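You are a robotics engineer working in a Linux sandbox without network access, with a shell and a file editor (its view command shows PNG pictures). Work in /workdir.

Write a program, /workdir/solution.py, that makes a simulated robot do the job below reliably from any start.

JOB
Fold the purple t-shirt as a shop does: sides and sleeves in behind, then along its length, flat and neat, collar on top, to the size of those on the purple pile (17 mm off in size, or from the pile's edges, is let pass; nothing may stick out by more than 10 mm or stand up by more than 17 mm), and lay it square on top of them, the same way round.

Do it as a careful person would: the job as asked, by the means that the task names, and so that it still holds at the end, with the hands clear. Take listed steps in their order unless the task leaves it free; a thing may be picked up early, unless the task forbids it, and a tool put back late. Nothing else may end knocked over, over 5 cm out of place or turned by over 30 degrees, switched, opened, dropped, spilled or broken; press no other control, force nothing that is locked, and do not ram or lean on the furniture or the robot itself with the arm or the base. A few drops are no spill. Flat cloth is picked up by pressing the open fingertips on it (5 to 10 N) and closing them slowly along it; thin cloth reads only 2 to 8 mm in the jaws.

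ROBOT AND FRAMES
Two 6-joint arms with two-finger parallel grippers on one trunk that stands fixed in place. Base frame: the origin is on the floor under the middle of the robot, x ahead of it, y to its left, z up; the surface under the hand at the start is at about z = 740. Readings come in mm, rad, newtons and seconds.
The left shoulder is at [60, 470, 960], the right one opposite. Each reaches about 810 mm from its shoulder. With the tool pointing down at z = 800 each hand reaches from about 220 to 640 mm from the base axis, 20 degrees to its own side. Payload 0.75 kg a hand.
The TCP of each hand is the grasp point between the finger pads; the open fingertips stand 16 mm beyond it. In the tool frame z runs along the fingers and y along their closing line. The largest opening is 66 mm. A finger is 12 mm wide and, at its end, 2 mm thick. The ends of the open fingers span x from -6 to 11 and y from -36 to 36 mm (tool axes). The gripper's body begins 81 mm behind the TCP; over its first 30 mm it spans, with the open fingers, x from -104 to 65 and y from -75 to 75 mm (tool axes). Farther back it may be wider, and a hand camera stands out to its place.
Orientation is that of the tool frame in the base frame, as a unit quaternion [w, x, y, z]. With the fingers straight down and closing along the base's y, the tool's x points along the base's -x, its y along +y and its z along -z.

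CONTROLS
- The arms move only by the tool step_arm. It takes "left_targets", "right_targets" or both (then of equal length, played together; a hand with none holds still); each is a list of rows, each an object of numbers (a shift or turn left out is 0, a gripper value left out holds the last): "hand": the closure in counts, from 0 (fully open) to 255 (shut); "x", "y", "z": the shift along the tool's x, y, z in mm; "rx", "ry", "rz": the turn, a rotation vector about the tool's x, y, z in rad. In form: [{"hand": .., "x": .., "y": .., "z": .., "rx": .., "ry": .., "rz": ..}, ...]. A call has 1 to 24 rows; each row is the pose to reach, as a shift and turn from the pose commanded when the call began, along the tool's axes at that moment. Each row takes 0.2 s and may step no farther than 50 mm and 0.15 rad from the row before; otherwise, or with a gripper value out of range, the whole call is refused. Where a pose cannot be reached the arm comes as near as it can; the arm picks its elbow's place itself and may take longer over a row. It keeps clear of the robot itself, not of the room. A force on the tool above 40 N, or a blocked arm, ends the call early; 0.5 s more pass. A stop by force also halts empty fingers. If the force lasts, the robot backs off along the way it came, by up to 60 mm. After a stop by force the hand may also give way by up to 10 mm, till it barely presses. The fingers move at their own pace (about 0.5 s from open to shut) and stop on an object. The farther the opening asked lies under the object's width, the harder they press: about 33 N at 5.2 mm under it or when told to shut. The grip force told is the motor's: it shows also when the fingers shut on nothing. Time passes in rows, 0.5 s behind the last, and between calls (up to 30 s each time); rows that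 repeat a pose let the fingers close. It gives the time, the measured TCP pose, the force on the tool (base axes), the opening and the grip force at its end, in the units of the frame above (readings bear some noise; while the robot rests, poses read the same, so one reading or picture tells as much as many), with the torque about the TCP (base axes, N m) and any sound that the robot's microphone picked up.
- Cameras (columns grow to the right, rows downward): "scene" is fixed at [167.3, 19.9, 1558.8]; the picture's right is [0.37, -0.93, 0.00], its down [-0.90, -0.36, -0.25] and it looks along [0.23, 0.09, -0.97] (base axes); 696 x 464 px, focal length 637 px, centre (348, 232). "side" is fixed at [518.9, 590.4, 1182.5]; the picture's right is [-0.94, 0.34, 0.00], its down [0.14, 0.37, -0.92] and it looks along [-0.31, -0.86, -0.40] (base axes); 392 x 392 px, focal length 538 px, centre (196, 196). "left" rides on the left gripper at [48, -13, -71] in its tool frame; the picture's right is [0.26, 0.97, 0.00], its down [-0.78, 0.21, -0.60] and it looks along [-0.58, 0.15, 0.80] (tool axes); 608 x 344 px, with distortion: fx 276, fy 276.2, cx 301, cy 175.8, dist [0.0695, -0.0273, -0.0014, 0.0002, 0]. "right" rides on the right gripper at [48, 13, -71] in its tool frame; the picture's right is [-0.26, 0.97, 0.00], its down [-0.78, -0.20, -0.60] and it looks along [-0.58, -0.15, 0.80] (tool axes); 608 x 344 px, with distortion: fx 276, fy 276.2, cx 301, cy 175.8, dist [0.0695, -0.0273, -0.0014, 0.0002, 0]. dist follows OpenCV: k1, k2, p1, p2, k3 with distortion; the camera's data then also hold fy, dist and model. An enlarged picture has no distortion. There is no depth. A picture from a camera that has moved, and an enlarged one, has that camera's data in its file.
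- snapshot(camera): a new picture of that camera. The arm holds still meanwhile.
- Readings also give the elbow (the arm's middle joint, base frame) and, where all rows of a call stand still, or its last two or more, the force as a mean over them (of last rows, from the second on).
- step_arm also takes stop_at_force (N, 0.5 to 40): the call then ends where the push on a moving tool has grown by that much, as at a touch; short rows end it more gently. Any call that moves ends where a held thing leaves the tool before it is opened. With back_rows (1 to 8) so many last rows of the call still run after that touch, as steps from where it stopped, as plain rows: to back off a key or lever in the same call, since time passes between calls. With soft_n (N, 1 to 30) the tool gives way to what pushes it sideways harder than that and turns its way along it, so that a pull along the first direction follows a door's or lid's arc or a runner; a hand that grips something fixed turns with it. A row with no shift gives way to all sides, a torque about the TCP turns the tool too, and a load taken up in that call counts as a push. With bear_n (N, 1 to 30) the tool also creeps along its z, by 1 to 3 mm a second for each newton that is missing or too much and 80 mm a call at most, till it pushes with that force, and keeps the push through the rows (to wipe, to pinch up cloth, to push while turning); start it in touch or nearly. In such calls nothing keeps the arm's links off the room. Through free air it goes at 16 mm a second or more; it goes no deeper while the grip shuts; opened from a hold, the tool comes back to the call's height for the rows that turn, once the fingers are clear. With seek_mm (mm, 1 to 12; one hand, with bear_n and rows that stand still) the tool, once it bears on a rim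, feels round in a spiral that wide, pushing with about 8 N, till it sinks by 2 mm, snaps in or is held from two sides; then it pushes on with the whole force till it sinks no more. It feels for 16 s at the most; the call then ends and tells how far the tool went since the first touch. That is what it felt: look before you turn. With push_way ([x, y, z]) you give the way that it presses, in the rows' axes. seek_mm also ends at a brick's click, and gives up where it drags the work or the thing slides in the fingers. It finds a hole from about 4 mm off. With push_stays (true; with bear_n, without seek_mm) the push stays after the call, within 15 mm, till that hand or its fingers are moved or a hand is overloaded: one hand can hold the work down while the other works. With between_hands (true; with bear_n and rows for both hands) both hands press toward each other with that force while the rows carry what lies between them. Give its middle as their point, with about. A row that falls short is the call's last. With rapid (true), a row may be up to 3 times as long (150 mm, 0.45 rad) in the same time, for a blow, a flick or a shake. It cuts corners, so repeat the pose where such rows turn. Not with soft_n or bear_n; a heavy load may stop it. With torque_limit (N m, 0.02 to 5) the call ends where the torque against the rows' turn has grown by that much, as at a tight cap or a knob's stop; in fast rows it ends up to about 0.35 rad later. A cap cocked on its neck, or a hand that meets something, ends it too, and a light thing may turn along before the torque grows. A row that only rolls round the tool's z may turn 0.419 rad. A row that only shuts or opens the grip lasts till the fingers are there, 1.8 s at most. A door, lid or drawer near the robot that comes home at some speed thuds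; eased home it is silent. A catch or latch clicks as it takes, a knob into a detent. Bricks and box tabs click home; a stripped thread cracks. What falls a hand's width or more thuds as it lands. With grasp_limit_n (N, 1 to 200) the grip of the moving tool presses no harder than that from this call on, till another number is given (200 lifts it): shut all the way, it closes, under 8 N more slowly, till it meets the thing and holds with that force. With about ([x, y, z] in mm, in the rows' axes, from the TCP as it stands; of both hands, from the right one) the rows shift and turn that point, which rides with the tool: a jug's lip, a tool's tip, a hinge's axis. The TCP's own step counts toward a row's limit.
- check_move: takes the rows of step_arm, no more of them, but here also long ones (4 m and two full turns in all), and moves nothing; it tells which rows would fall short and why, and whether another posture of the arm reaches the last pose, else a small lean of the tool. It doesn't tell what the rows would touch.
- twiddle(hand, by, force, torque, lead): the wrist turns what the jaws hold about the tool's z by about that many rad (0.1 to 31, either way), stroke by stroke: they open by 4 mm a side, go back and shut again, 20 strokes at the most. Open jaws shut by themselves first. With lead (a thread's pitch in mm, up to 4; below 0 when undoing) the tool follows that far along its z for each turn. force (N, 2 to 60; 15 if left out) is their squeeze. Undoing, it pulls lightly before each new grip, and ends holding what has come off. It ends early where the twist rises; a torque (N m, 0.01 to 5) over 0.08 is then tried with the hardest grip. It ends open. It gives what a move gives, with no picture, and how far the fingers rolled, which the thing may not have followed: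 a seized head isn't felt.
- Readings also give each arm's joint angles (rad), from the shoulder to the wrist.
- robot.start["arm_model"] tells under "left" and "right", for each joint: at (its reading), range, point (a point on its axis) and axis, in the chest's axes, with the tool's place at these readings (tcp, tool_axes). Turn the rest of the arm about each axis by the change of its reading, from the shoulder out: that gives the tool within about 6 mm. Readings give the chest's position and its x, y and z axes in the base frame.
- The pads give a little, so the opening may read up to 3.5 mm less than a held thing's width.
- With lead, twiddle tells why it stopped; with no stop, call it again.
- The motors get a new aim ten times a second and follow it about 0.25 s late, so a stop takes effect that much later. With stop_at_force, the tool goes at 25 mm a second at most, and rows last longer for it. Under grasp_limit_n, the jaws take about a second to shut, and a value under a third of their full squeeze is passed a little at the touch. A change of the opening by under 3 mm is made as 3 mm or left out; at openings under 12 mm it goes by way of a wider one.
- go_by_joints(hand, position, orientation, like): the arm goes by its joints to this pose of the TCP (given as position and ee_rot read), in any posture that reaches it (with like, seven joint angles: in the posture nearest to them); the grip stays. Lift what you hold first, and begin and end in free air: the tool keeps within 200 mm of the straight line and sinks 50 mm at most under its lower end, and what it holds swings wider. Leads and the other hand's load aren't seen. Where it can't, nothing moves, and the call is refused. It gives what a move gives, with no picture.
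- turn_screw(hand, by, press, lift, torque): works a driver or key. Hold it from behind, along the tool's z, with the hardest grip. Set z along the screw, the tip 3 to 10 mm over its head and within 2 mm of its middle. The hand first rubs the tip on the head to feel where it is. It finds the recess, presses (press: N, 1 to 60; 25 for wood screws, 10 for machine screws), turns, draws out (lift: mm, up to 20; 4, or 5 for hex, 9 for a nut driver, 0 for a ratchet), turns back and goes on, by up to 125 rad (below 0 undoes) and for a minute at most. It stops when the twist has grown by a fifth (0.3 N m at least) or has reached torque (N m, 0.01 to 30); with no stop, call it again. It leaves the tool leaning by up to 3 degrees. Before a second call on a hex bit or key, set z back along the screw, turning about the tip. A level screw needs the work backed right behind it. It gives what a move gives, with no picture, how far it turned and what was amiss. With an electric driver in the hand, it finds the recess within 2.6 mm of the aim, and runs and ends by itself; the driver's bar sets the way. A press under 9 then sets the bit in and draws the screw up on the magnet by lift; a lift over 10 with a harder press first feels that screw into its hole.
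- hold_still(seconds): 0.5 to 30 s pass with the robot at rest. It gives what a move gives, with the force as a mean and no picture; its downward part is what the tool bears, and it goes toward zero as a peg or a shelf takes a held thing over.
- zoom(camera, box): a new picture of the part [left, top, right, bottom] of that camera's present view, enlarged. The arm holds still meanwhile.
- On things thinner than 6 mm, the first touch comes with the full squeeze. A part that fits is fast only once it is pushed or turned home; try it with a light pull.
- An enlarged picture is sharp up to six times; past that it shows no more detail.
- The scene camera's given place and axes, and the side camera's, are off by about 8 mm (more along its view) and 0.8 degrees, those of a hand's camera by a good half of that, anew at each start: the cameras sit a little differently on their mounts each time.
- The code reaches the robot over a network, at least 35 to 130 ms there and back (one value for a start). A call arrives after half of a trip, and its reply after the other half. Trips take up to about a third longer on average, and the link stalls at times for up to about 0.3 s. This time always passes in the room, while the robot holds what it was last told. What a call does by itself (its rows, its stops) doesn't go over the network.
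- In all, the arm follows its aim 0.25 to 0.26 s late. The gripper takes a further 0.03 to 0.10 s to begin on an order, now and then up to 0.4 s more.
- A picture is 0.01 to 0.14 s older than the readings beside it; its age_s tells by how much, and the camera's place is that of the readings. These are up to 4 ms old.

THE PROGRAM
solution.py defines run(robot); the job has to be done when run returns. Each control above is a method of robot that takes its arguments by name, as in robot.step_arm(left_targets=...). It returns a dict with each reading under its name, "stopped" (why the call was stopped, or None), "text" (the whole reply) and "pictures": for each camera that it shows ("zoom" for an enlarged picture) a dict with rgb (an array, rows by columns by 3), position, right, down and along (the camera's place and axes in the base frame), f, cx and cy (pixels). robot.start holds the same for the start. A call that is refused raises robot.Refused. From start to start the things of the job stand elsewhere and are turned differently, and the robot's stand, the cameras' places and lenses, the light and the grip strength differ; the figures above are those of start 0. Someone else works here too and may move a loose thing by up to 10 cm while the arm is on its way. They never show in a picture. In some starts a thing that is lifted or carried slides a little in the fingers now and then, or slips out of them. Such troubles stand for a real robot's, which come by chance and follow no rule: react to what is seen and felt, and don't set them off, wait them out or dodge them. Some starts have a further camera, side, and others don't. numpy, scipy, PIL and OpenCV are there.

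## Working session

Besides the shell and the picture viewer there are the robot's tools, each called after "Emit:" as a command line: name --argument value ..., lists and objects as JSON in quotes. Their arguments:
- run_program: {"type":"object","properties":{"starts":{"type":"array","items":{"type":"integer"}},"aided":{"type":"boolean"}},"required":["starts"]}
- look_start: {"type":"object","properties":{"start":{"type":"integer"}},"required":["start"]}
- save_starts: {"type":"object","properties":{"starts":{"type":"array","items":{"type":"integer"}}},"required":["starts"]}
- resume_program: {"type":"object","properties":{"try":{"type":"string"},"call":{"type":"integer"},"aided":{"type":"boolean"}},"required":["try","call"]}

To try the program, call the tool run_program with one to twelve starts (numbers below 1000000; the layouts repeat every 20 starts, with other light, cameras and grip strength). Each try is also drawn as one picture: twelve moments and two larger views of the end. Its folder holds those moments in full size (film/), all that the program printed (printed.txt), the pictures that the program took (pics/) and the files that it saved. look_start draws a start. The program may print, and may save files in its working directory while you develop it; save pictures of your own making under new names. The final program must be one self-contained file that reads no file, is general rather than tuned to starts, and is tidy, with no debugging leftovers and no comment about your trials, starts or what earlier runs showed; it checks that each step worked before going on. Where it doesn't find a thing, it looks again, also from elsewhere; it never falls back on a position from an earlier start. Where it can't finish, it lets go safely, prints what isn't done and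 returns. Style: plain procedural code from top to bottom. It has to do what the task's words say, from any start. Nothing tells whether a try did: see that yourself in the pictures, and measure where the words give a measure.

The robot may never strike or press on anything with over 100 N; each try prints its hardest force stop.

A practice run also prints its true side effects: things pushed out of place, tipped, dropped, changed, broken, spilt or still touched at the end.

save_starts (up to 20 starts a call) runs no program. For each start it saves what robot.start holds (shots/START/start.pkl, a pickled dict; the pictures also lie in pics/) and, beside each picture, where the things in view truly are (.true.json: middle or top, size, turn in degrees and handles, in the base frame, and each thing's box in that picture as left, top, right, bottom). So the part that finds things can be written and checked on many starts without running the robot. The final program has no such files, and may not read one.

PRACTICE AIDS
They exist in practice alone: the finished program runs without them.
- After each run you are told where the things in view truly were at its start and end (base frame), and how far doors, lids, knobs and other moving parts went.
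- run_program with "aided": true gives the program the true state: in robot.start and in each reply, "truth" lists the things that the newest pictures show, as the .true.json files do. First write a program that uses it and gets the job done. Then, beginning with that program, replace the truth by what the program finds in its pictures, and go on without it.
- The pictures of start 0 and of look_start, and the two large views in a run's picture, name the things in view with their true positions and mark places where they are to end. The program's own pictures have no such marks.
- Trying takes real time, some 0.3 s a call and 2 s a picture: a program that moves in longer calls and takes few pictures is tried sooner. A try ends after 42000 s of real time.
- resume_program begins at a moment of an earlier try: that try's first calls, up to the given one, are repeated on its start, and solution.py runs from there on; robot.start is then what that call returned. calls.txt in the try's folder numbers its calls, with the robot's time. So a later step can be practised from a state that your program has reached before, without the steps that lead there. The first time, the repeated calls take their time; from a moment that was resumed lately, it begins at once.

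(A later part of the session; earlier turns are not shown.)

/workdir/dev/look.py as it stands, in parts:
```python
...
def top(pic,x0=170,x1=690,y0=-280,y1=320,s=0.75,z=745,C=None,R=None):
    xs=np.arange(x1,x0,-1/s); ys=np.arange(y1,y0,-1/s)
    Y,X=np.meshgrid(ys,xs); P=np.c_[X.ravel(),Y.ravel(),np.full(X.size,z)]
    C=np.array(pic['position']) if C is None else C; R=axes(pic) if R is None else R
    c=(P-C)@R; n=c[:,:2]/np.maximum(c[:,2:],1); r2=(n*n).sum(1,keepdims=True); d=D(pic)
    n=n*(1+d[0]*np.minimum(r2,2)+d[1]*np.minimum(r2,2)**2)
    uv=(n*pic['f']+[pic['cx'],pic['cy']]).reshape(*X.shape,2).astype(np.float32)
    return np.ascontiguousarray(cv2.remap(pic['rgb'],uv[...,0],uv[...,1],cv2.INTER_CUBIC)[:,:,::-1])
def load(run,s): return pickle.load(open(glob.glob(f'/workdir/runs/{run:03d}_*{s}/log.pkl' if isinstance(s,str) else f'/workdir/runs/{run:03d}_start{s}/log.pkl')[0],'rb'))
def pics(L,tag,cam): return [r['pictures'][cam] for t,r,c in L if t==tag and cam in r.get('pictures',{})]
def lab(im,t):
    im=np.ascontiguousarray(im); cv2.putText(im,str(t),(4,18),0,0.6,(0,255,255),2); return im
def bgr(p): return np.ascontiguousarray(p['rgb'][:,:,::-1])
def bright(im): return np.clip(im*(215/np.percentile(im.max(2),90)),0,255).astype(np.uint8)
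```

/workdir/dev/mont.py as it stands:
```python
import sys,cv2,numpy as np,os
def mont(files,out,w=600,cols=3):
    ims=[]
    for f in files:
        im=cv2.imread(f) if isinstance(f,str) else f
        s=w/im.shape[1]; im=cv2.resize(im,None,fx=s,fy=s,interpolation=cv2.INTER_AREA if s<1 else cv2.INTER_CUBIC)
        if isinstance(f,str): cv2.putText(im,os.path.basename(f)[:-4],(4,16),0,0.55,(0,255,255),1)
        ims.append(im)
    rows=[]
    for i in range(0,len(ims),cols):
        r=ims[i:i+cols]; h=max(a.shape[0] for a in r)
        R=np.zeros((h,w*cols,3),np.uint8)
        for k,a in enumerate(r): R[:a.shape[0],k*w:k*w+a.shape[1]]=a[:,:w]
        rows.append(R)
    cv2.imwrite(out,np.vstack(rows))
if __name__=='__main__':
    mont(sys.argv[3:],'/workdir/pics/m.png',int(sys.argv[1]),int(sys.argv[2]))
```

```bash
cd /workdir/dev; cat > v.py <<'E'
from look import *
ims=[]
for s in (0, 1, 6, 7, 16, 9, 5, 10, 15, 3, 4, 17):
    L=load(7,s)
    for p in pics(L,'end','scene'):
        ims.append(lab(bright(top(p,y0=-330,y1=290,x1=700)),s))
mont(ims,'../pics/m.png',400,4)
E
python3 v.py; for s in 0 1 15 4 17; do echo == $s; grep -v own_c ../runs/007_start$s/out.txt | cut -c1-170 | tail -n +3; done
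```

```text
== 0
frame [ 0.  19.5] 0.0 0.2
corner left [541.3 274.4] off [-4.5  2.5]
edge right 9.0
hover          t=11.7 l p=[541.7 265.8 778.7] err=[ 1.4 -4.7  8.7] rot=[-0.7 -0.   0.1] F=[3.0, -0.7, 3.7] gap=40.5 gf=0.1 stop=None
hover          t=11.7 r p=[319.  178.3 775.1] err=[ 2.1 -6.9  8. ] rot=[-0.4 -0.1 -0.4] F=[-7.9, -25.9, 3.6] gap=44.9 gf=0.0 stop=None
press          t=13.0 l p=[541.3 266.6 770.4] err=[ 2.4 -8.9 23.8] rot=[-0.7 -0.3  0.1] F=[2.7, -0.5, 4.4] gap=28.6 gf=0.0 stop=None
press          t=13.0 r p=[318.5 179.5 774.1] err=[  3.7 -12.8  39.6] rot=[-0.1 -0.2 -0. ] F=[2.5, 7.2, 2.4] gap=33.7 gf=0.0 stop=None
press2         t=13.7 l p=[540.8 267.  764.6] err=[ 1.9 -8.5 23.3] rot=[-0.6 -0.   0.1] F=[-0.3, -0.1, 4.6] gap=28.6 gf=0.1 stop=None
press2         t=13.7 r p=[318.1 178.4 767.7] err=[  3.3 -13.9  46.8] rot=[ 0.3 -0.3 -0.2] F=[2.8, 7.9, 3.4] gap=33.7 gf=0.1 stop=None
closed         t=15.2 l p=[537.2 258.5 762.5] err=[ 1.4 -5.4 21.2] rot=[-0.4  0.3  0.1] F=[-13.4, 5.6, 4.2] gap=0.0 gf=26.0 stop=None
closed         t=15.2 r p=[318.8 172.2 761.8] err=[-6.6 -9.5 40.9] rot=[ 0.4 -0.4  0.8] F=[7.5, 26.1, 0.0] gap=2.0 gf=4.4 stop=None
arc            t=20.9 l p=[532.8 -31.9 788. ] err=[ 1.5 -2.2 20.6] rot=[0.2 0.5 0.2] F=[-9.5, 11.9, 3.6] gap=0.0 gf=25.9 stop=None
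arc            t=20.9 r p=[326.2  29.1 814.4] err=[  1.4 -10.5  49.3] rot=[ 0.7 -0.3  0.3] F=[1.9, 2.5, 6.0] gap=2.0 gf=3.2 stop=None
released       t=22.6 l p=[535.  -49.1 836.8] err=[ 3.6  5.6 -0.6] rot=[-0.8 -0.6  0.2] F=[-21.3, 28.0, 7.1] gap=26.2 gf=0.1 stop=None
released       t=22.6 r p=[326.1   7.7 846.6] err=[ 0.7 -6.9 11.5] rot=[-0.2  0.4  0.3] F=[6.9, 12.1, -7.2] gap=25.5 gf=0.1 stop=None
STOPPED  stopped in row 2 (left hand): the force on the tool passed its limit at 40 N (the readings are from after the stop); the commanded pose is now the measured one
== 1
frame [ 0.  19.5] 0.0 0.2
corner left [540.4 277.8] off [-5.4  5.9]
edge right -2.0
hover          t=11.4 l p=[541.  271.2 773.9] err=[ 1.6 -2.7  3.9] rot=[-0.  -0.3  0.2] F=[5.1, -3.7, 2.4] gap=27.8 gf=0.0 stop=None
hover          t=11.4 r p=[334.  173.  783.7] err=[ 1.4 -1.3 18.4] rot=[ 0.4 -0.  -0.3] F=[0.9, 4.8, 3.8] gap=33.8 gf=0.1 stop=None
press          t=12.2 l p=[542.1 272.3 769.2] err=[ 4.4 -4.3 22.5] rot=[-0.2 -0.8  0.2] F=[2.1, -0.7, 3.7] gap=27.8 gf=0.1 stop=None
press          t=12.2 r p=[334.  172.8 783.3] err=[ 2.8 -2.7 50.1] rot=[ 0.4 -0.1 -0.1] F=[1.0, 4.4, 4.3] gap=33.8 gf=0.1 stop=None
press2         t=12.9 l p=[541.  272.8 761.5] err=[ 3.3 -3.8 20.8] rot=[-0.2 -0.4  0.2] F=[-3.8, 1.3, 4.5] gap=27.8 gf=0.0 stop=None
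press2         t=12.9 r p=[332.6 170.8 771.9] err=[ 1.4 -4.7 48.6] rot=[ 0.6 -0.   0.4] F=[1.4, 6.3, 2.5] gap=33.8 gf=0.2 stop=None
closed         t=14.4 l p=[536.5 263.7 759.5] err=[ 2.  -1.3 18.8] rot=[-0.1 -0.1  0.2] F=[-12.9, 5.8, 4.2] gap=0.0 gf=0.1 stop=None
closed         t=14.4 r p=[336.2 158.4 758.5] err=[-2.5 -4.1 35.2] rot=[-0.4 -0.2  0.5] F=[5.2, 26.3, -0.9] gap=0.0 gf=19.1 stop=None
arc            t=20.0 l p=[533.2 -25.2 796.2] err=[ 2.4  2.8 28.8] rot=[ 0.9  0.4 -0.2] F=[-14.8, 16.0, 5.1] gap=0.0 gf=0.0 stop=None
arc            t=20.0 r p=[347.5  32.  815.6] err=[ 2.7 -2.1 50.5] rot=[ 0.6 -0.6  0.3] F=[1.5, 2.1, 4.8] gap=0.0 gf=19.2 stop=None
released       t=22.0 l p=[533.8 -46.9 859.5] err=[ 2.8  6.1 22.1] rot=[ 0.3 -0.4  0.1] F=[-3.4, 5.6, 3.7] gap=25.7 gf=0.0 stop=None
released       t=22.0 r p=[344.1   5.2 869.7] err=[-1.2 -3.9 34.6] rot=[-0.4  0.1  0.4] F=[7.6, 11.3, -5.8] gap=26.0 gf=0.0 stop=None
== 15
frame [ 0.  19.5] 0.0 0.2
corner left [205.9 180.7] off [ 6.  -5.5]
hover          t=11.3 l p=[213.5 181.7 770.6] err=[-1.4  0.8  2.7] rot=[-0.2 -0.1 -0.2] F=[-5.5, 5.6, 4.8] gap=28.3 gf=0.1 stop=None
press          t=12.4 l p=[215.6 179.8 756.5] err=[-0.6 -0.3  5.9] rot=[-0.6 -0.1 -0.4] F=[-7.5, 7.4, 14.3] gap=27.8 gf=0.0 stop=None
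closed         t=13.9 l p=[222.8 167.8 756.4] err=[ 0.9 -1.7  5.8] rot=[-0.5 -0.1  0.1] F=[-8.0, 8.7, 14.1] gap=2.4 gf=11.4 stop=None
arc            t=17.2 l p=[249.6  51.6 765.1] err=[3.1 0.6 0.3] rot=[ 0.2 -0.3  0.3] F=[-11.6, 19.1, 4.4] gap=2.2 gf=11.7 stop=None
released       t=19.1 l p=[254.3  28.1 833.2] err=[ 2.5  1.6 -1.6] rot=[ 0.1 -0.4  0.2] F=[-11.5, 21.9, 2.2] gap=25.9 gf=0.1 stop=None
pressed        t=25.9 r p=[262.9  73.5 756.3] err=[ 0.2 -0.8  2.9] rot=[-0.3 -0.2  0. ] F=[-8.5, -15.7, 5.1] gap=0.0 gf=16.1 stop=None
corner left [539.8 274.3] off [-5.2  1.3]
hover          t=28.7 l p=[541.9 267.4 775.4] err=[ 3.1 -3.   5.4] rot=[-0.6 -0.4  0.1] F=[3.6, -1.9, 4.4] gap=27.8 gf=0.1 stop=None
press          t=29.9 l p=[540.  268.2 758.6] err=[ 4.4 -5.4 11.9] rot=[-0.8 -0.8 -0.1] F=[7.2, -3.0, 12.7] gap=27.4 gf=0.0 stop=None
closed         t=31.4 l p=[538.9 263.6 758.3] err=[ 6.4  1.6 11.6] rot=[-0.9 -1.   0.5] F=[-1.6, 2.1, 11.0] gap=1.9 gf=9.1 stop=None
arc            t=36.9 l p=[535.6 -29.8 768.6] err=[-0.3  0.5  1.2] rot=[ 0.6  0.3 -0. ] F=[-16.0, 20.3, 6.3] gap=1.9 gf=8.3 stop=None
STOPPED  stopped in row 3 (left hand): the force on the tool passed its limit at 40 N (the readings are from after the stop); the commanded pose is now the measured one
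released       t=38.4 l p=[539.3 -35.9 781.8] err=[0. 0. 0.] rot=[0. 0. 0.] F=[-4.0, 4.2, -0.1] gap=26.1 gf=0.0 stop=stopped in row 3 (left hand): the force on the tool p
== 4
frame [ 0.  19.5] 0.0 0.2
edge left 2.7
hover          t=11.0 l p=[277.2 179.  775.7] err=[ 2.3 -5.9  5.7] rot=[-0.6 -0.2 -0.2] F=[2.1, -0.9, 5.5] gap=27.9 gf=0.0 stop=None
press          t=12.3 l p=[274.9 185.4 757.4] err=[ 2.4 -5.6  5.2] rot=[-0.6 -0.3 -0.2] F=[2.1, -1.6, 5.1] gap=27.9 gf=0.0 stop=None
press2         t=13.1 l p=[274.6 185.8 756. ] err=[ 2.1 -5.2  5.9] rot=[-0.6 -0.3 -0.2] F=[2.1, -0.9, 4.5] gap=27.9 gf=0.1 stop=None
closed         t=14.6 l p=[275.9 178.7 755.2] err=[ 3.4 -0.3  5.1] rot=[-0.7 -0.3  0. ] F=[-5.5, 8.4, 8.4] gap=2.0 gf=27.7 stop=None
arc            t=18.7 l p=[283.   35.9 767.9] err=[ 0.  -0.   2.8] rot=[-0.1 -0.   0.1] F=[-8.0, 20.9, 3.6] gap=1.7 gf=28.3 stop=None
released       t=20.1 l p=[283.6  33.2 769.6] err=[ -0.7  22.3 -65.5] rot=[-0.3 -0.1  0.2] F=[-9.4, 22.5, 3.8] gap=25.5 gf=0.0 stop=None
STOPPED  stopped in row 5 (left hand): the force on the tool passed its limit at 54 N (the readings are from after the stop); the commanded pose is now the measured one
corner left [482.7 256.4] off [-7.3  3.4]
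hover          t=26.1 l p=[476.6 255.2 761. ] err=[-5.1  2.7 -9. ] rot=[ 0.8  0.9 -1.1] F=[2.3, -0.9, -6.0] gap=28.2 gf=0.2 stop=None
press          t=27.3 l p=[485.7 250.7 755.4] err=[-1.3  1.   7.4] rot=[ 0.2 -0.4 -1.2] F=[-12.3, 7.3, 11.7] gap=28.2 gf=0.1 stop=None
closed         t=28.8 l p=[489.2 242.9 756. ] err=[5.3 4.8 8. ] rot=[-0.1 -0.9 -0.9] F=[-8.0, 6.2, 9.0] gap=2.4 gf=12.5 stop=None
arc            t=34.1 l p=[525.  -27.  765.2] err=[-4.9  2.3 -2.2] rot=[ 0.9 -0.2 -1.2] F=[-12.3, 15.2, 6.2] gap=2.4 gf=12.6 stop=None
released       t=36.0 l p=[530.2 -52.5 840. ] err=[-4.   1.4  2.6] rot=[ 0.2 -0.8 -0.9] F=[-11.7, 15.9, 1.9] gap=25.8 gf=0.0 stop=None
== 17
frame [ 0.  19.5] 0.0 0.2
corner left [540.1 276. ] off [-5.7  4.1]
hover          t=12.5 l p=[540.2 268.2 773.5] err=[ 1.1 -3.9  3.5] rot=[-0.6 -0.2 -0.1] F=[1.3, -0.6, 4.7] gap=28.2 gf=0.1 stop=None
press          t=13.8 l p=[540.2 269.2 756.9] err=[ 2.3 -7.  10.3] rot=[-0.9 -0.6 -0.4] F=[-3.9, 1.2, 13.5] gap=28.2 gf=0.0 stop=None
closed         t=15.3 l p=[540.3 263.5 757.4] err=[ 5.5 -1.1 10.8] rot=[-0.8 -0.8  0.1] F=[-11.8, 6.4, 14.3] gap=3.0 gf=3.7 stop=None
arc            t=21.4 l p=[529.6 -30.1 769.1] err=[-1.1 -1.2  1.7] rot=[0.3 0.4 0. ] F=[-13.9, 15.8, 7.7] gap=1.5 gf=33.4 stop=None
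released       t=23.4 l p=[532.8 -52.2 840.8] err=[2.3 1.7 3.4] rot=[-0.8 -0.5  0.3] F=[-20.3, 24.5, 9.1] gap=25.8 gf=0.1 stop=None
STOPPED  stopped in row 2 (left hand): the force on the tool passed its limit at 40 N (the readings are from after the stop); the commanded pose is now the measured one
sp             t=28.4 l p=[513.1 -28.4 787.6] err=[ -1.4  -5.6 -18.1] rot=[ 1.   0.6 -0.2] F=[-10.6, 15.2, 3.5] gap=25.8 gf=0.1 stop=None
sp             t=28.4 r p=[261.9  82.7 783.2] err=[-0.1 -1.6 -0.7] rot=[-0.8 -0.3  0.5] F=[-5.1, -10.2, 5.7] gap=30.0 gf=0.0 stop=None
sp             t=29.6 l p=[513.1 -28.5 787.6] err=[ -1.4  -5.7 -18.1] rot=[ 1.   0.6 -0.2] F=[-10.0, 15.2, 3.1] gap=25.8 gf=0.0 stop=None
sp             t=29.6 r p=[262.8  84.8 765.3] err=[ 0.8  0.5 -0.4] rot=[-0.7 -0.1  0.3] F=[-4.7, -9.6, 7.0] gap=30.0 gf=0.2 stop=None
sp             t=31.2 l p=[513.1 -28.5 787.5] err=[ -1.4  -5.7 -18.2] rot=[ 1.   0.6 -0.2] F=[-9.7, 13.2, 3.1] gap=25.8 gf=0.0 stop=None
sp             t=31.2 r p=[266.6 125.2 765.2] err=[ 4.6 -1.1 -0.5] rot=[-0.6 -0.3 -0.2] F=[-6.3, -13.4, 5.6] gap=30.0 gf=0.1 stop=None
sp             t=33.1 l p=[513.1 -28.6 787.4] err=[ -1.4  -5.8 -18.3] rot=[ 1.   0.6 -0.2] F=[-9.0, 12.0, 2.0] gap=25.8 gf=0.1 stop=None
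sp             t=33.1 r p=[265.4 126.7 758.4] err=[3.4 0.4 0.7] rot=[-0.4 -0.  -0.3] F=[-5.0, -11.1, 8.9] gap=2.0 gf=6.0 stop=None
```

View /workdir/pics/m.png

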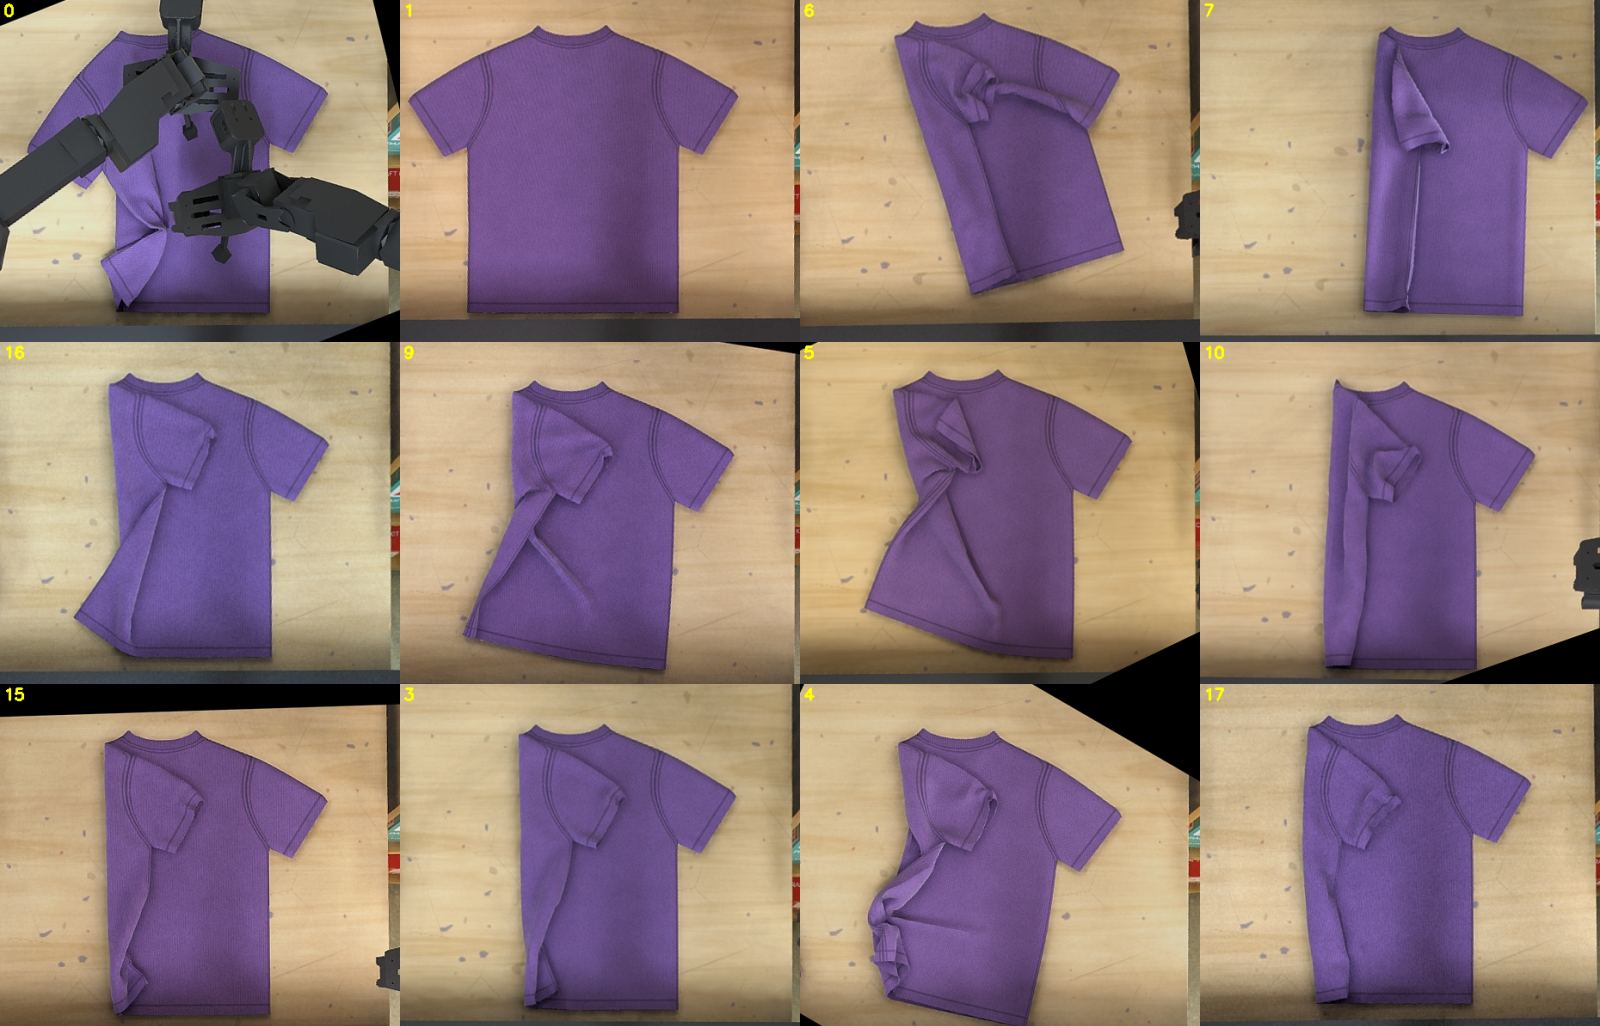

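```bash
cd /workdir/dev
python3 - <<'E'
import pickle,numpy as np
np.set_printoptions(precision=3,suppress=True,linewidth=200)
st=pickle.load(open('../shots/0/start.pkl','rb'))
for h in ('left','right'):
    m=st['arm_model'][h]; print(h,{k:v for k,v in m.items() if k!='joints'} if isinstance(m,dict) else '')
    for j in (m['joints'] if 'joints' in m else m): print(j)
from look import load
for s,a,b in ((4,17,23),(1,11,15),(0,11,16)):
  L=load(7,s)
  for t,r,c in L:
    if 'left_joint angles' in r and a<=r['time']<=b: print(s,round(r['time'],1),r['left_joint angles'],r['right_joint angles'] if s!=4 else '',r['text'][:230].replace('\n',' '))
E
```

```text
left {'at': [0.88453, 0.16598, 0.0, 1.46555, 0.00262, 1.52507, 0.88122], 'range': [[-3.05433, 3.05433], [-1.81514, 1.22173], [0.0, 0.0], [0.03491, 3.10669], [-3.05433, 3.05433], [-1.8326, 2.19911], [-3.05433, 3.05433]], 'point': [[60.0, 470.0, -48.1], [60.0, 470.0, 0.0], [60.0, 470.0, 0.0], [128.6, 386.2, 286.0], [255.1, 231.8, 273.9], [318.4, 154.6, 267.8], [317.2, 155.6, 163.1]], 'axis': [[0.0, 0.0, -1.0], [0.7736, 0.6336, 0.0], [0.0, 0.0, 0.0], [0.7736, 0.6336, 0.0], [-0.6325, 0.7722, 0.0606], [0.7735, 0.6338, -0.0026], [0.0115, -0.0099, 0.9999]], 'slides': [False, False, False, False, False, False, False], 'tcp': [316.1, 156.5, 68.1], 'tool_axes': [[-0.9999, 0.0024, 0.0107], [0.0025, 0.9999, 0.0099], [-0.0107, 0.0099, -0.9999]]}
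at
range
point
axis
slides
tcp
tool_axes
right {'at': [1.05558, 0.26826, 0.0, 1.17932, -0.00017, 1.71007, 1.05034], 'range': [[-3.05433, 3.05433], [-1.81514, 1.22173], [0.0, 0.0], [0.03491, 3.10669], [-3.05433, 3.05433], [-1.8326, 2.19911], [-3.05433, 3.05433]], 'point': [[60.0, -470.0, -48.0], [60.0, -470.0, 0.0], [60.0, -470.0, 0.0], [127.5, -350.8, 273.5], [225.3, -178.1, 298.1], [274.2, -91.8, 310.4], [273.4, -93.2, 205.6]], 'axis': [[0.0, 0.0, 1.0], [-0.8702, 0.4927, 0.0], [0.0, 0.0, 0.0], [-0.8702, 0.4927, 0.0], [0.489, 0.8636, 0.1229], [-0.8702, 0.4927, -0.0001], [-0.0078, -0.014, -0.9999]], 'slides': [False, False, False, False, False, False, False], 'tcp': [272.7, -94.5, 110.6], 'tool_axes': [[-1.0, -0.0044, 0.0071], [-0.0045, 0.9999, -0.014], [-0.007, -0.014, -0.9999]]}
at
range
point
axis
slides
tcp
tool_axes
4 18.7 [1.183, 1.216, 0.0, 0.611, -0.227, 1.881, 1.178]  time: 18.7 left_position: [283.0, 35.9, 767.9] left_ee_rot: [0.0, -0.001, 0.954, 0.3] left_ft_force: [-8.0, 20.9, 3.6] left_torque: [-0.28, 0.05, 0.04] left_finger_gap: 1.7 left_gripper_force: 28.3 left_joint angles: [1.183, 1.216
4 20.1 [1.185, 1.232, 0.0, 0.574, -0.227, 1.899, 1.176]  time: 20.1 left_position: [283.6, 33.2, 769.6] left_ee_rot: [0.0, -0.002, 0.955, 0.298] left_ft_force: [-9.4, 22.5, 3.8] left_torque: [-0.34, -0.02, -0.06] left_finger_gap: 25.5 left_gripper_force: 0.0 left_joint angles: [1.185, 1
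4 22.6 [0.414, 0.541, 0.0, 1.775, 0.01, 0.843, 0.407]  time: 22.6 left_position: [445.9, 299.2, 782.7] left_ee_rot: [-0.01, -0.001, 1.0, 0.0] left_ft_force: [12.8, -4.7, -6.5] left_torque: [0.17, 0.22, -0.05] left_finger_gap: 25.5 left_gripper_force: 0.0 left_joint angles: [0.414, 0.5
1 11.4 [0.393, 0.813, 0.0, 1.278, -0.002, 1.044, 0.134] [1.312, 1.227, 0.0, 0.616, -0.745, 0.833, 1.178] time: 11.4 left_position: [541.0, 271.2, 773.9] left_ee_rot: [0.003, 0.129, 0.992, 0.0] left_ft_force: [5.1, -3.7, 2.4] left_torque: [0.09, 0.29, 0.01] left_finger_gap: 27.8 left_gripper_force: 0.0 left_joint angles: [0.393, 0.813
1 12.2 [0.389, 0.82, 0.0, 1.283, -0.002, 1.026, 0.131] [1.312, 1.227, 0.0, 0.616, -0.745, 0.833, 1.178] time: 12.2 left_position: [542.1, 272.3, 769.2] left_ee_rot: [0.007, 0.129, 0.992, -0.001] left_ft_force: [2.1, -0.7, 3.7] left_torque: [0.08, 0.31, 0.01] left_finger_gap: 27.8 left_gripper_force: 0.1 left_joint angles: [0.389, 0.
1 12.9 [0.389, 0.833, 0.0, 1.285, -0.002, 1.016, 0.131] [1.311, 1.227, 0.0, 0.656, -0.768, 0.798, 1.208] time: 12.9 left_position: [541.0, 272.8, 761.5] left_ee_rot: [0.004, 0.129, 0.992, -0.001] left_ft_force: [-3.8, 1.3, 4.5] left_torque: [0.13, 0.29, 0.0] left_finger_gap: 27.8 left_gripper_force: 0.0 left_joint angles: [0.389, 0.8
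1 14.4 [0.408, 0.841, 0.0, 1.279, 0.002, 1.021, 0.148] [1.3, 1.197, 0.0, 0.763, -0.815, 0.745, 1.257] time: 14.4 left_position: [536.5, 263.7, 759.5] left_ee_rot: [0.001, 0.129, 0.992, -0.001] left_ft_force: [-12.9, 5.8, 4.2] left_torque: [-0.02, 0.02, 0.01] left_finger_gap: 0.0 left_gripper_force: 0.1 left_joint angles: [0.408, 0
0 11.7 [0.396, 0.815, 0.0, 1.258, 0.012, 1.065, 0.131] [1.269, 1.232, 0.0, 0.553, -0.372, 0.843, 0.661] time: 11.7 left_position: [541.7, 265.8, 778.7] left_ee_rot: [0.001, 0.13, 0.992, -0.006] left_ft_force: [3.0, -0.7, 3.7] left_torque: [0.13, 0.3, 0.0] left_finger_gap: 40.5 left_gripper_force: 0.1 left_joint angles: [0.396, 0.815
0 13.0 [0.396, 0.826, 0.0, 1.265, 0.012, 1.042, 0.129] [1.269, 1.232, 0.0, 0.56, -0.374, 0.829, 0.661] time: 13.0 left_position: [541.3, 266.6, 770.4] left_ee_rot: [0.003, 0.13, 0.992, -0.006] left_ft_force: [2.7, -0.5, 4.4] left_torque: [0.05, 0.27, 0.01] left_finger_gap: 28.6 left_gripper_force: 0.0 left_joint angles: [0.396, 0.8
0 13.7 [0.396, 0.838, 0.0, 1.267, 0.012, 1.035, 0.129] [1.269, 1.23, 0.0, 0.588, -0.387, 0.801, 0.684] time: 13.7 left_position: [540.8, 267.0, 764.6] left_ee_rot: [0.001, 0.13, 0.992, -0.005] left_ft_force: [-0.3, -0.1, 4.6] left_torque: [0.11, 0.27, 0.01] left_finger_gap: 28.6 left_gripper_force: 0.1 left_joint angles: [0.396, 0.
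0 15.2 [0.414, 0.845, 0.0, 1.258, 0.012, 1.04, 0.147] [1.262, 1.192, 0.0, 0.688, -0.398, 0.733, 0.689] time: 15.2 left_position: [537.2, 258.5, 762.5] left_ee_rot: [-0.002, 0.13, 0.992, -0.004] left_ft_force: [-13.4, 5.6, 4.2] left_torque: [-0.16, -0.21, 0.02] left_finger_gap: 0.0 left_gripper_force: 26.0 left_joint angles: [0.414,
```

```bash
cd /workdir/dev; for s in 7 6; do echo == $s; cut -c1-175 ../runs/007_start$s/out.txt | tail -n +3; done; cat > v.py <<'E'
from look import *
ims=[]
for s in (7,6):
    L=load(7,s)
    ims+=[lab(bright(top(pics(L,'slid','scene')[0],y0=-330,y1=290,x1=700)),s)]
    ims+=[bgr(pics(L,'mid','side')[0]),bgr(pics(L,'arc','side')[0]),bgr(pics(L,'end','side')[0])]
for s in (7,):
    L=load(7,s)
    for t in ('press','closed','arc','released'): ims.append(bright(bgr(pics(L,t,'right')[0])))
mont(ims,'../pics/m.png',400,4)
E
python3 v.py
```

```text
== 7
start {'own_corners': [[200.0, -147.0, 742.0], [200.0, 186.0, 742.0], [546.0, 272.0, 743.0], [546.0, -232.0, 743.0]], 'neck': [634.0, 20.0, 742.0], 'top_z': 748.0}
frame [ 0.  19.5] 0.0 0.2
pressed        t=10.4 r p=[ 484.7 -104.8  760.2] err=[ 4.7  5.2 11. ] rot=[ 0.7 -0.6  0.1] F=[-3.1, -3.7, 10.8] gap=65.8 gf=0.0 stop=None
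slid           t=12.1 l p=[399.  327.6 894.6] err=[-1.  -2.4 -5.4] rot=[-0.2  0.8 -0. ] F=[0.8, 0.4, -5.3] gap=66.0 gf=0.1 stop=None
slid           t=12.1 r p=[ 510.2 -183.6  759.4] err=[-1.8 16.4 10.2] rot=[ 1.4 -0.8  0.4] F=[11.0, 11.5, 7.8] gap=66.0 gf=0.1 stop=None
slid {'own_corners': [[223.0, -224.0, 742.0], [232.0, 109.0, 742.0], [570.0, 188.0, 742.0], [569.0, -315.0, 742.0]], 'neck': [658.0, -64.0, 742.0], 'top_z': 748.0}
frame [ 25.2 -55.7] -0.7 4.6
corner left [472.8 145.9] off [-11.    5.5]
corner right [236.  106.6] off [ 8.7 -1.5]
hover          t=21.7 l p=[475.6 144.1 762.9] err=[-0.6  0.2 -7.1] rot=[0.4 0.7 0.3] F=[12.9, -10.4, -5.2] gap=28.1 gf=0.1 stop=None
hover          t=21.7 r p=[241.8 104.2 774.1] err=[3.9 2.  4.1] rot=[ 0.4 -0.6  0. ] F=[1.3, 4.6, 4.1] gap=28.1 gf=0.1 stop=None
press          t=22.9 l p=[480.4 140.4 757.8] err=[ 3.3 -3.2 11.7] rot=[-0.8 -0.7  0.2] F=[-3.9, 2.9, 11.8] gap=27.8 gf=0.2 stop=None
press          t=22.9 r p=[241.7 103.9 761.2] err=[ 7.9  3.7 18.1] rot=[ 1.  -0.8 -0.1] F=[-0.7, -3.0, 11.3] gap=28.3 gf=0.5 stop=None
closed         t=24.3 l p=[489.9 132.9 758.6] err=[ 2.5 -4.5 12.5] rot=[-1.  -1.  -0.2] F=[-11.6, 9.7, 11.8] gap=2.6 gf=13.8 stop=None
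closed         t=24.3 r p=[243.6  97.2 760.8] err=[ 4.3  7.7 17.7] rot=[ 1.2 -1.1 -0.2] F=[7.1, 22.0, 7.1] gap=2.3 gf=8.5 stop=None
mid {'own_corners': [[215.0, -214.0, 742.0], [237.0, 36.0, 796.0], [484.0, 74.0, 757.0], [558.0, -311.0, 742.0]], 'neck': [653.0, -61.0, 742.0], 'top_z': 827.0}
arc            t=30.5 l p=[487.4 -63.8 767.7] err=[ 0.9  1.4 -0. ] rot=[0.3 0.5 0.2] F=[-14.1, 17.7, 4.0] gap=2.6 gf=13.0 stop=None
arc            t=30.5 r p=[241.2 -31.5 778. ] err=[ 3.3  4.4 11.5] rot=[ 0.4 -0.8  0.5] F=[1.2, 2.2, 4.3] gap=2.3 gf=8.6 stop=None
arc {'own_corners': [[215.0, -214.0, 742.0], [235.0, -22.0, 762.0], [480.0, -18.0, 767.0], [558.0, -310.0, 742.0]], 'neck': [653.0, -61.0, 742.0], 'top_z': 774.0}
released       t=32.3 l p=[483.8 -85.3 827.8] err=[-2.8  4.9 -9.9] rot=[0.8 0.7 0. ] F=[-6.7, 8.3, -1.9] gap=26.5 gf=0.0 stop=None
released       t=32.3 r p=[238.7 -59.8 840.3] err=[2.  1.1 3.8] rot=[-0.2 -0.3 -0. ] F=[4.4, 10.4, -5.8] gap=26.3 gf=0.1 stop=None
released {'own_corners': [[215.0, -214.0, 742.0], [229.0, -29.0, 756.0], [477.0, -23.0, 757.0], [558.0, -310.0, 742.0]], 'neck': [653.0, -61.0, 742.0], 'top_z': 773.0}
end {'own_corners': [[215.0, -214.0, 742.0], [229.0, -29.0, 756.0], [477.0, -23.0, 757.0], [558.0, -310.0, 742.0]], 'neck': [653.0, -61.0, 742.0], 'top_z': 773.0}
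== 6
start {'own_corners': [[200.0, -147.0, 742.0], [200.0, 186.0, 742.0], [546.0, 272.0, 743.0], [546.0, -232.0, 743.0]], 'neck': [634.0, 20.0, 742.0], 'top_z': 748.0}
frame [ 0.  19.5] 0.0 0.2
pressed        t=9.8 l p=[503.1 148.9 758. ] err=[ 3.1 -1.1  8.5] rot=[-0.1 -0.3  0.1] F=[-13.4, 8.6, 10.3] gap=66.0 gf=0.0 stop=None
pressed        t=9.8 r p=[ 261.3 -100.1  758.4] err=[ 1.3 -0.1  4.7] rot=[ 0.1 -0.3 -0.2] F=[-2.2, -3.9, 5.1] gap=66.0 gf=0.0 stop=None
slid           t=12.3 l p=[533.6 135.8 758.1] err=[-0.6 -6.4  8.6] rot=[-0.3 -0.2 -0.8] F=[-12.7, 7.3, 9.3] gap=66.0 gf=0.1 stop=None
slid           t=12.3 r p=[ 368.5 -160.8  757.9] err=[-1.3  2.1  4.2] rot=[ 0.  -0.3  0.1] F=[-9.0, -8.1, 5.3] gap=66.0 gf=0.0 stop=None
slid {'own_corners': [[317.0, -221.0, 742.0], [232.0, 101.0, 742.0], [552.0, 264.0, 742.0], [577.0, -225.0, 741.0]], 'neck': [667.0, 26.0, 742.0], 'top_z': 768.0}
frame [ 50.2 -84.4] 9.9 54.5
corner left [545.5 266.4] off [1.  8.4]
corner right [236.1 104.3] off [17.6 -9.8]
hover          t=21.7 l p=[548.2 258.7 775.9] err=[ 3.  -3.7  5.9] rot=[-0.5 -0.4  0. ] F=[4.0, -1.2, 3.9] gap=27.9 gf=0.0 stop=None
hover          t=21.7 r p=[240.3  98.  774.7] err=[ 1.8 -2.3  4.7] rot=[-1.3 -0.1 -0.3] F=[7.2, 24.7, -3.6] gap=27.6 gf=0.0 stop=None
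press          t=22.9 l p=[546.8 261.3 757.3] err=[ 4.8 -5.  11. ] rot=[-0.8 -0.9 -0.2] F=[6.9, -3.9, 12.2] gap=27.9 gf=0.1 stop=None
press          t=22.9 r p=[241.4 101.3 758.2] err=[ 4.7 -1.7 15.2] rot=[-0.7 -0.3 -0.2] F=[-7.4, -23.4, 6.4] gap=27.6 gf=0.1 stop=None
press2         t=23.7 r p=[241.9 103.4 758.3] err=[ 5.2  0.4 19.9] rot=[-0.2 -0.5 -0.2] F=[-8.1, -22.1, 8.7] gap=27.6 gf=0.2 stop=None
closed         t=25.3 l p=[547.3 255.3 757.6] err=[ 6.3  1.  11.3] rot=[-0.5 -1.   0.5] F=[-14.7, 7.3, 12.8] gap=2.4 gf=11.0 stop=None
closed         t=25.3 r p=[244.2 100.5 757.6] err=[ 0.1  7.  19.2] rot=[ 0.8 -0.6  0.3] F=[7.1, 25.5, 3.7] gap=2.1 gf=6.3 stop=None
mid {'own_corners': [[301.0, -218.0, 742.0], [253.0, 33.0, 807.0], [574.0, 112.0, 846.0], [584.0, -219.0, 742.0]], 'neck': [665.0, 36.0, 742.0], 'top_z': 846.0}
arc            t=31.2 l p=[581.  -31.2 773.2] err=[ 0.2  4.9 10.3] rot=[0.7 0.7 0.1] F=[-10.5, 14.1, 9.1] gap=2.1 gf=10.2 stop=None
arc            t=31.2 r p=[262.  -26.7 786.1] err=[ 2.1  3.8 19.6] rot=[ 0.1 -0.3  0.2] F=[1.5, 2.3, 4.4] gap=2.1 gf=6.3 stop=None
arc {'own_corners': [[301.0, -219.0, 742.0], [264.0, -22.0, 774.0], [603.0, -28.0, 765.0], [584.0, -219.0, 742.0]], 'neck': [664.0, 35.0, 742.0], 'top_z': 780.0}
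released       t=32.6 l p=[580.5 -34.3 775.4] err=[ -4.2  26.5 -57.5] rot=[0.1 0.5 0. ] F=[-10.5, 15.4, 8.5] gap=26.1 gf=0.1 stop=None
released       t=32.6 r p=[261.5 -37.4 778.7] err=[ -1.2  17.9 -57.8] rot=[-0.5  0.1  0.2] F=[6.3, 10.9, -4.8] gap=25.8 gf=0.1 stop=None
released {'own_corners': [[301.0, -219.0, 742.0], [266.0, -37.0, 764.0], [600.0, -29.0, 762.0], [584.0, -219.0, 742.0]], 'neck': [665.0, 35.0, 742.0], 'top_z': 769.0}
end {'own_corners': [[303.0, -220.0, 742.0], [267.0, -45.0, 752.0], [570.0, -7.0, 767.0], [587.0, -211.0, 742.0]], 'neck': [657.0, 44.0, 742.0], 'top_z': 771.0}
```

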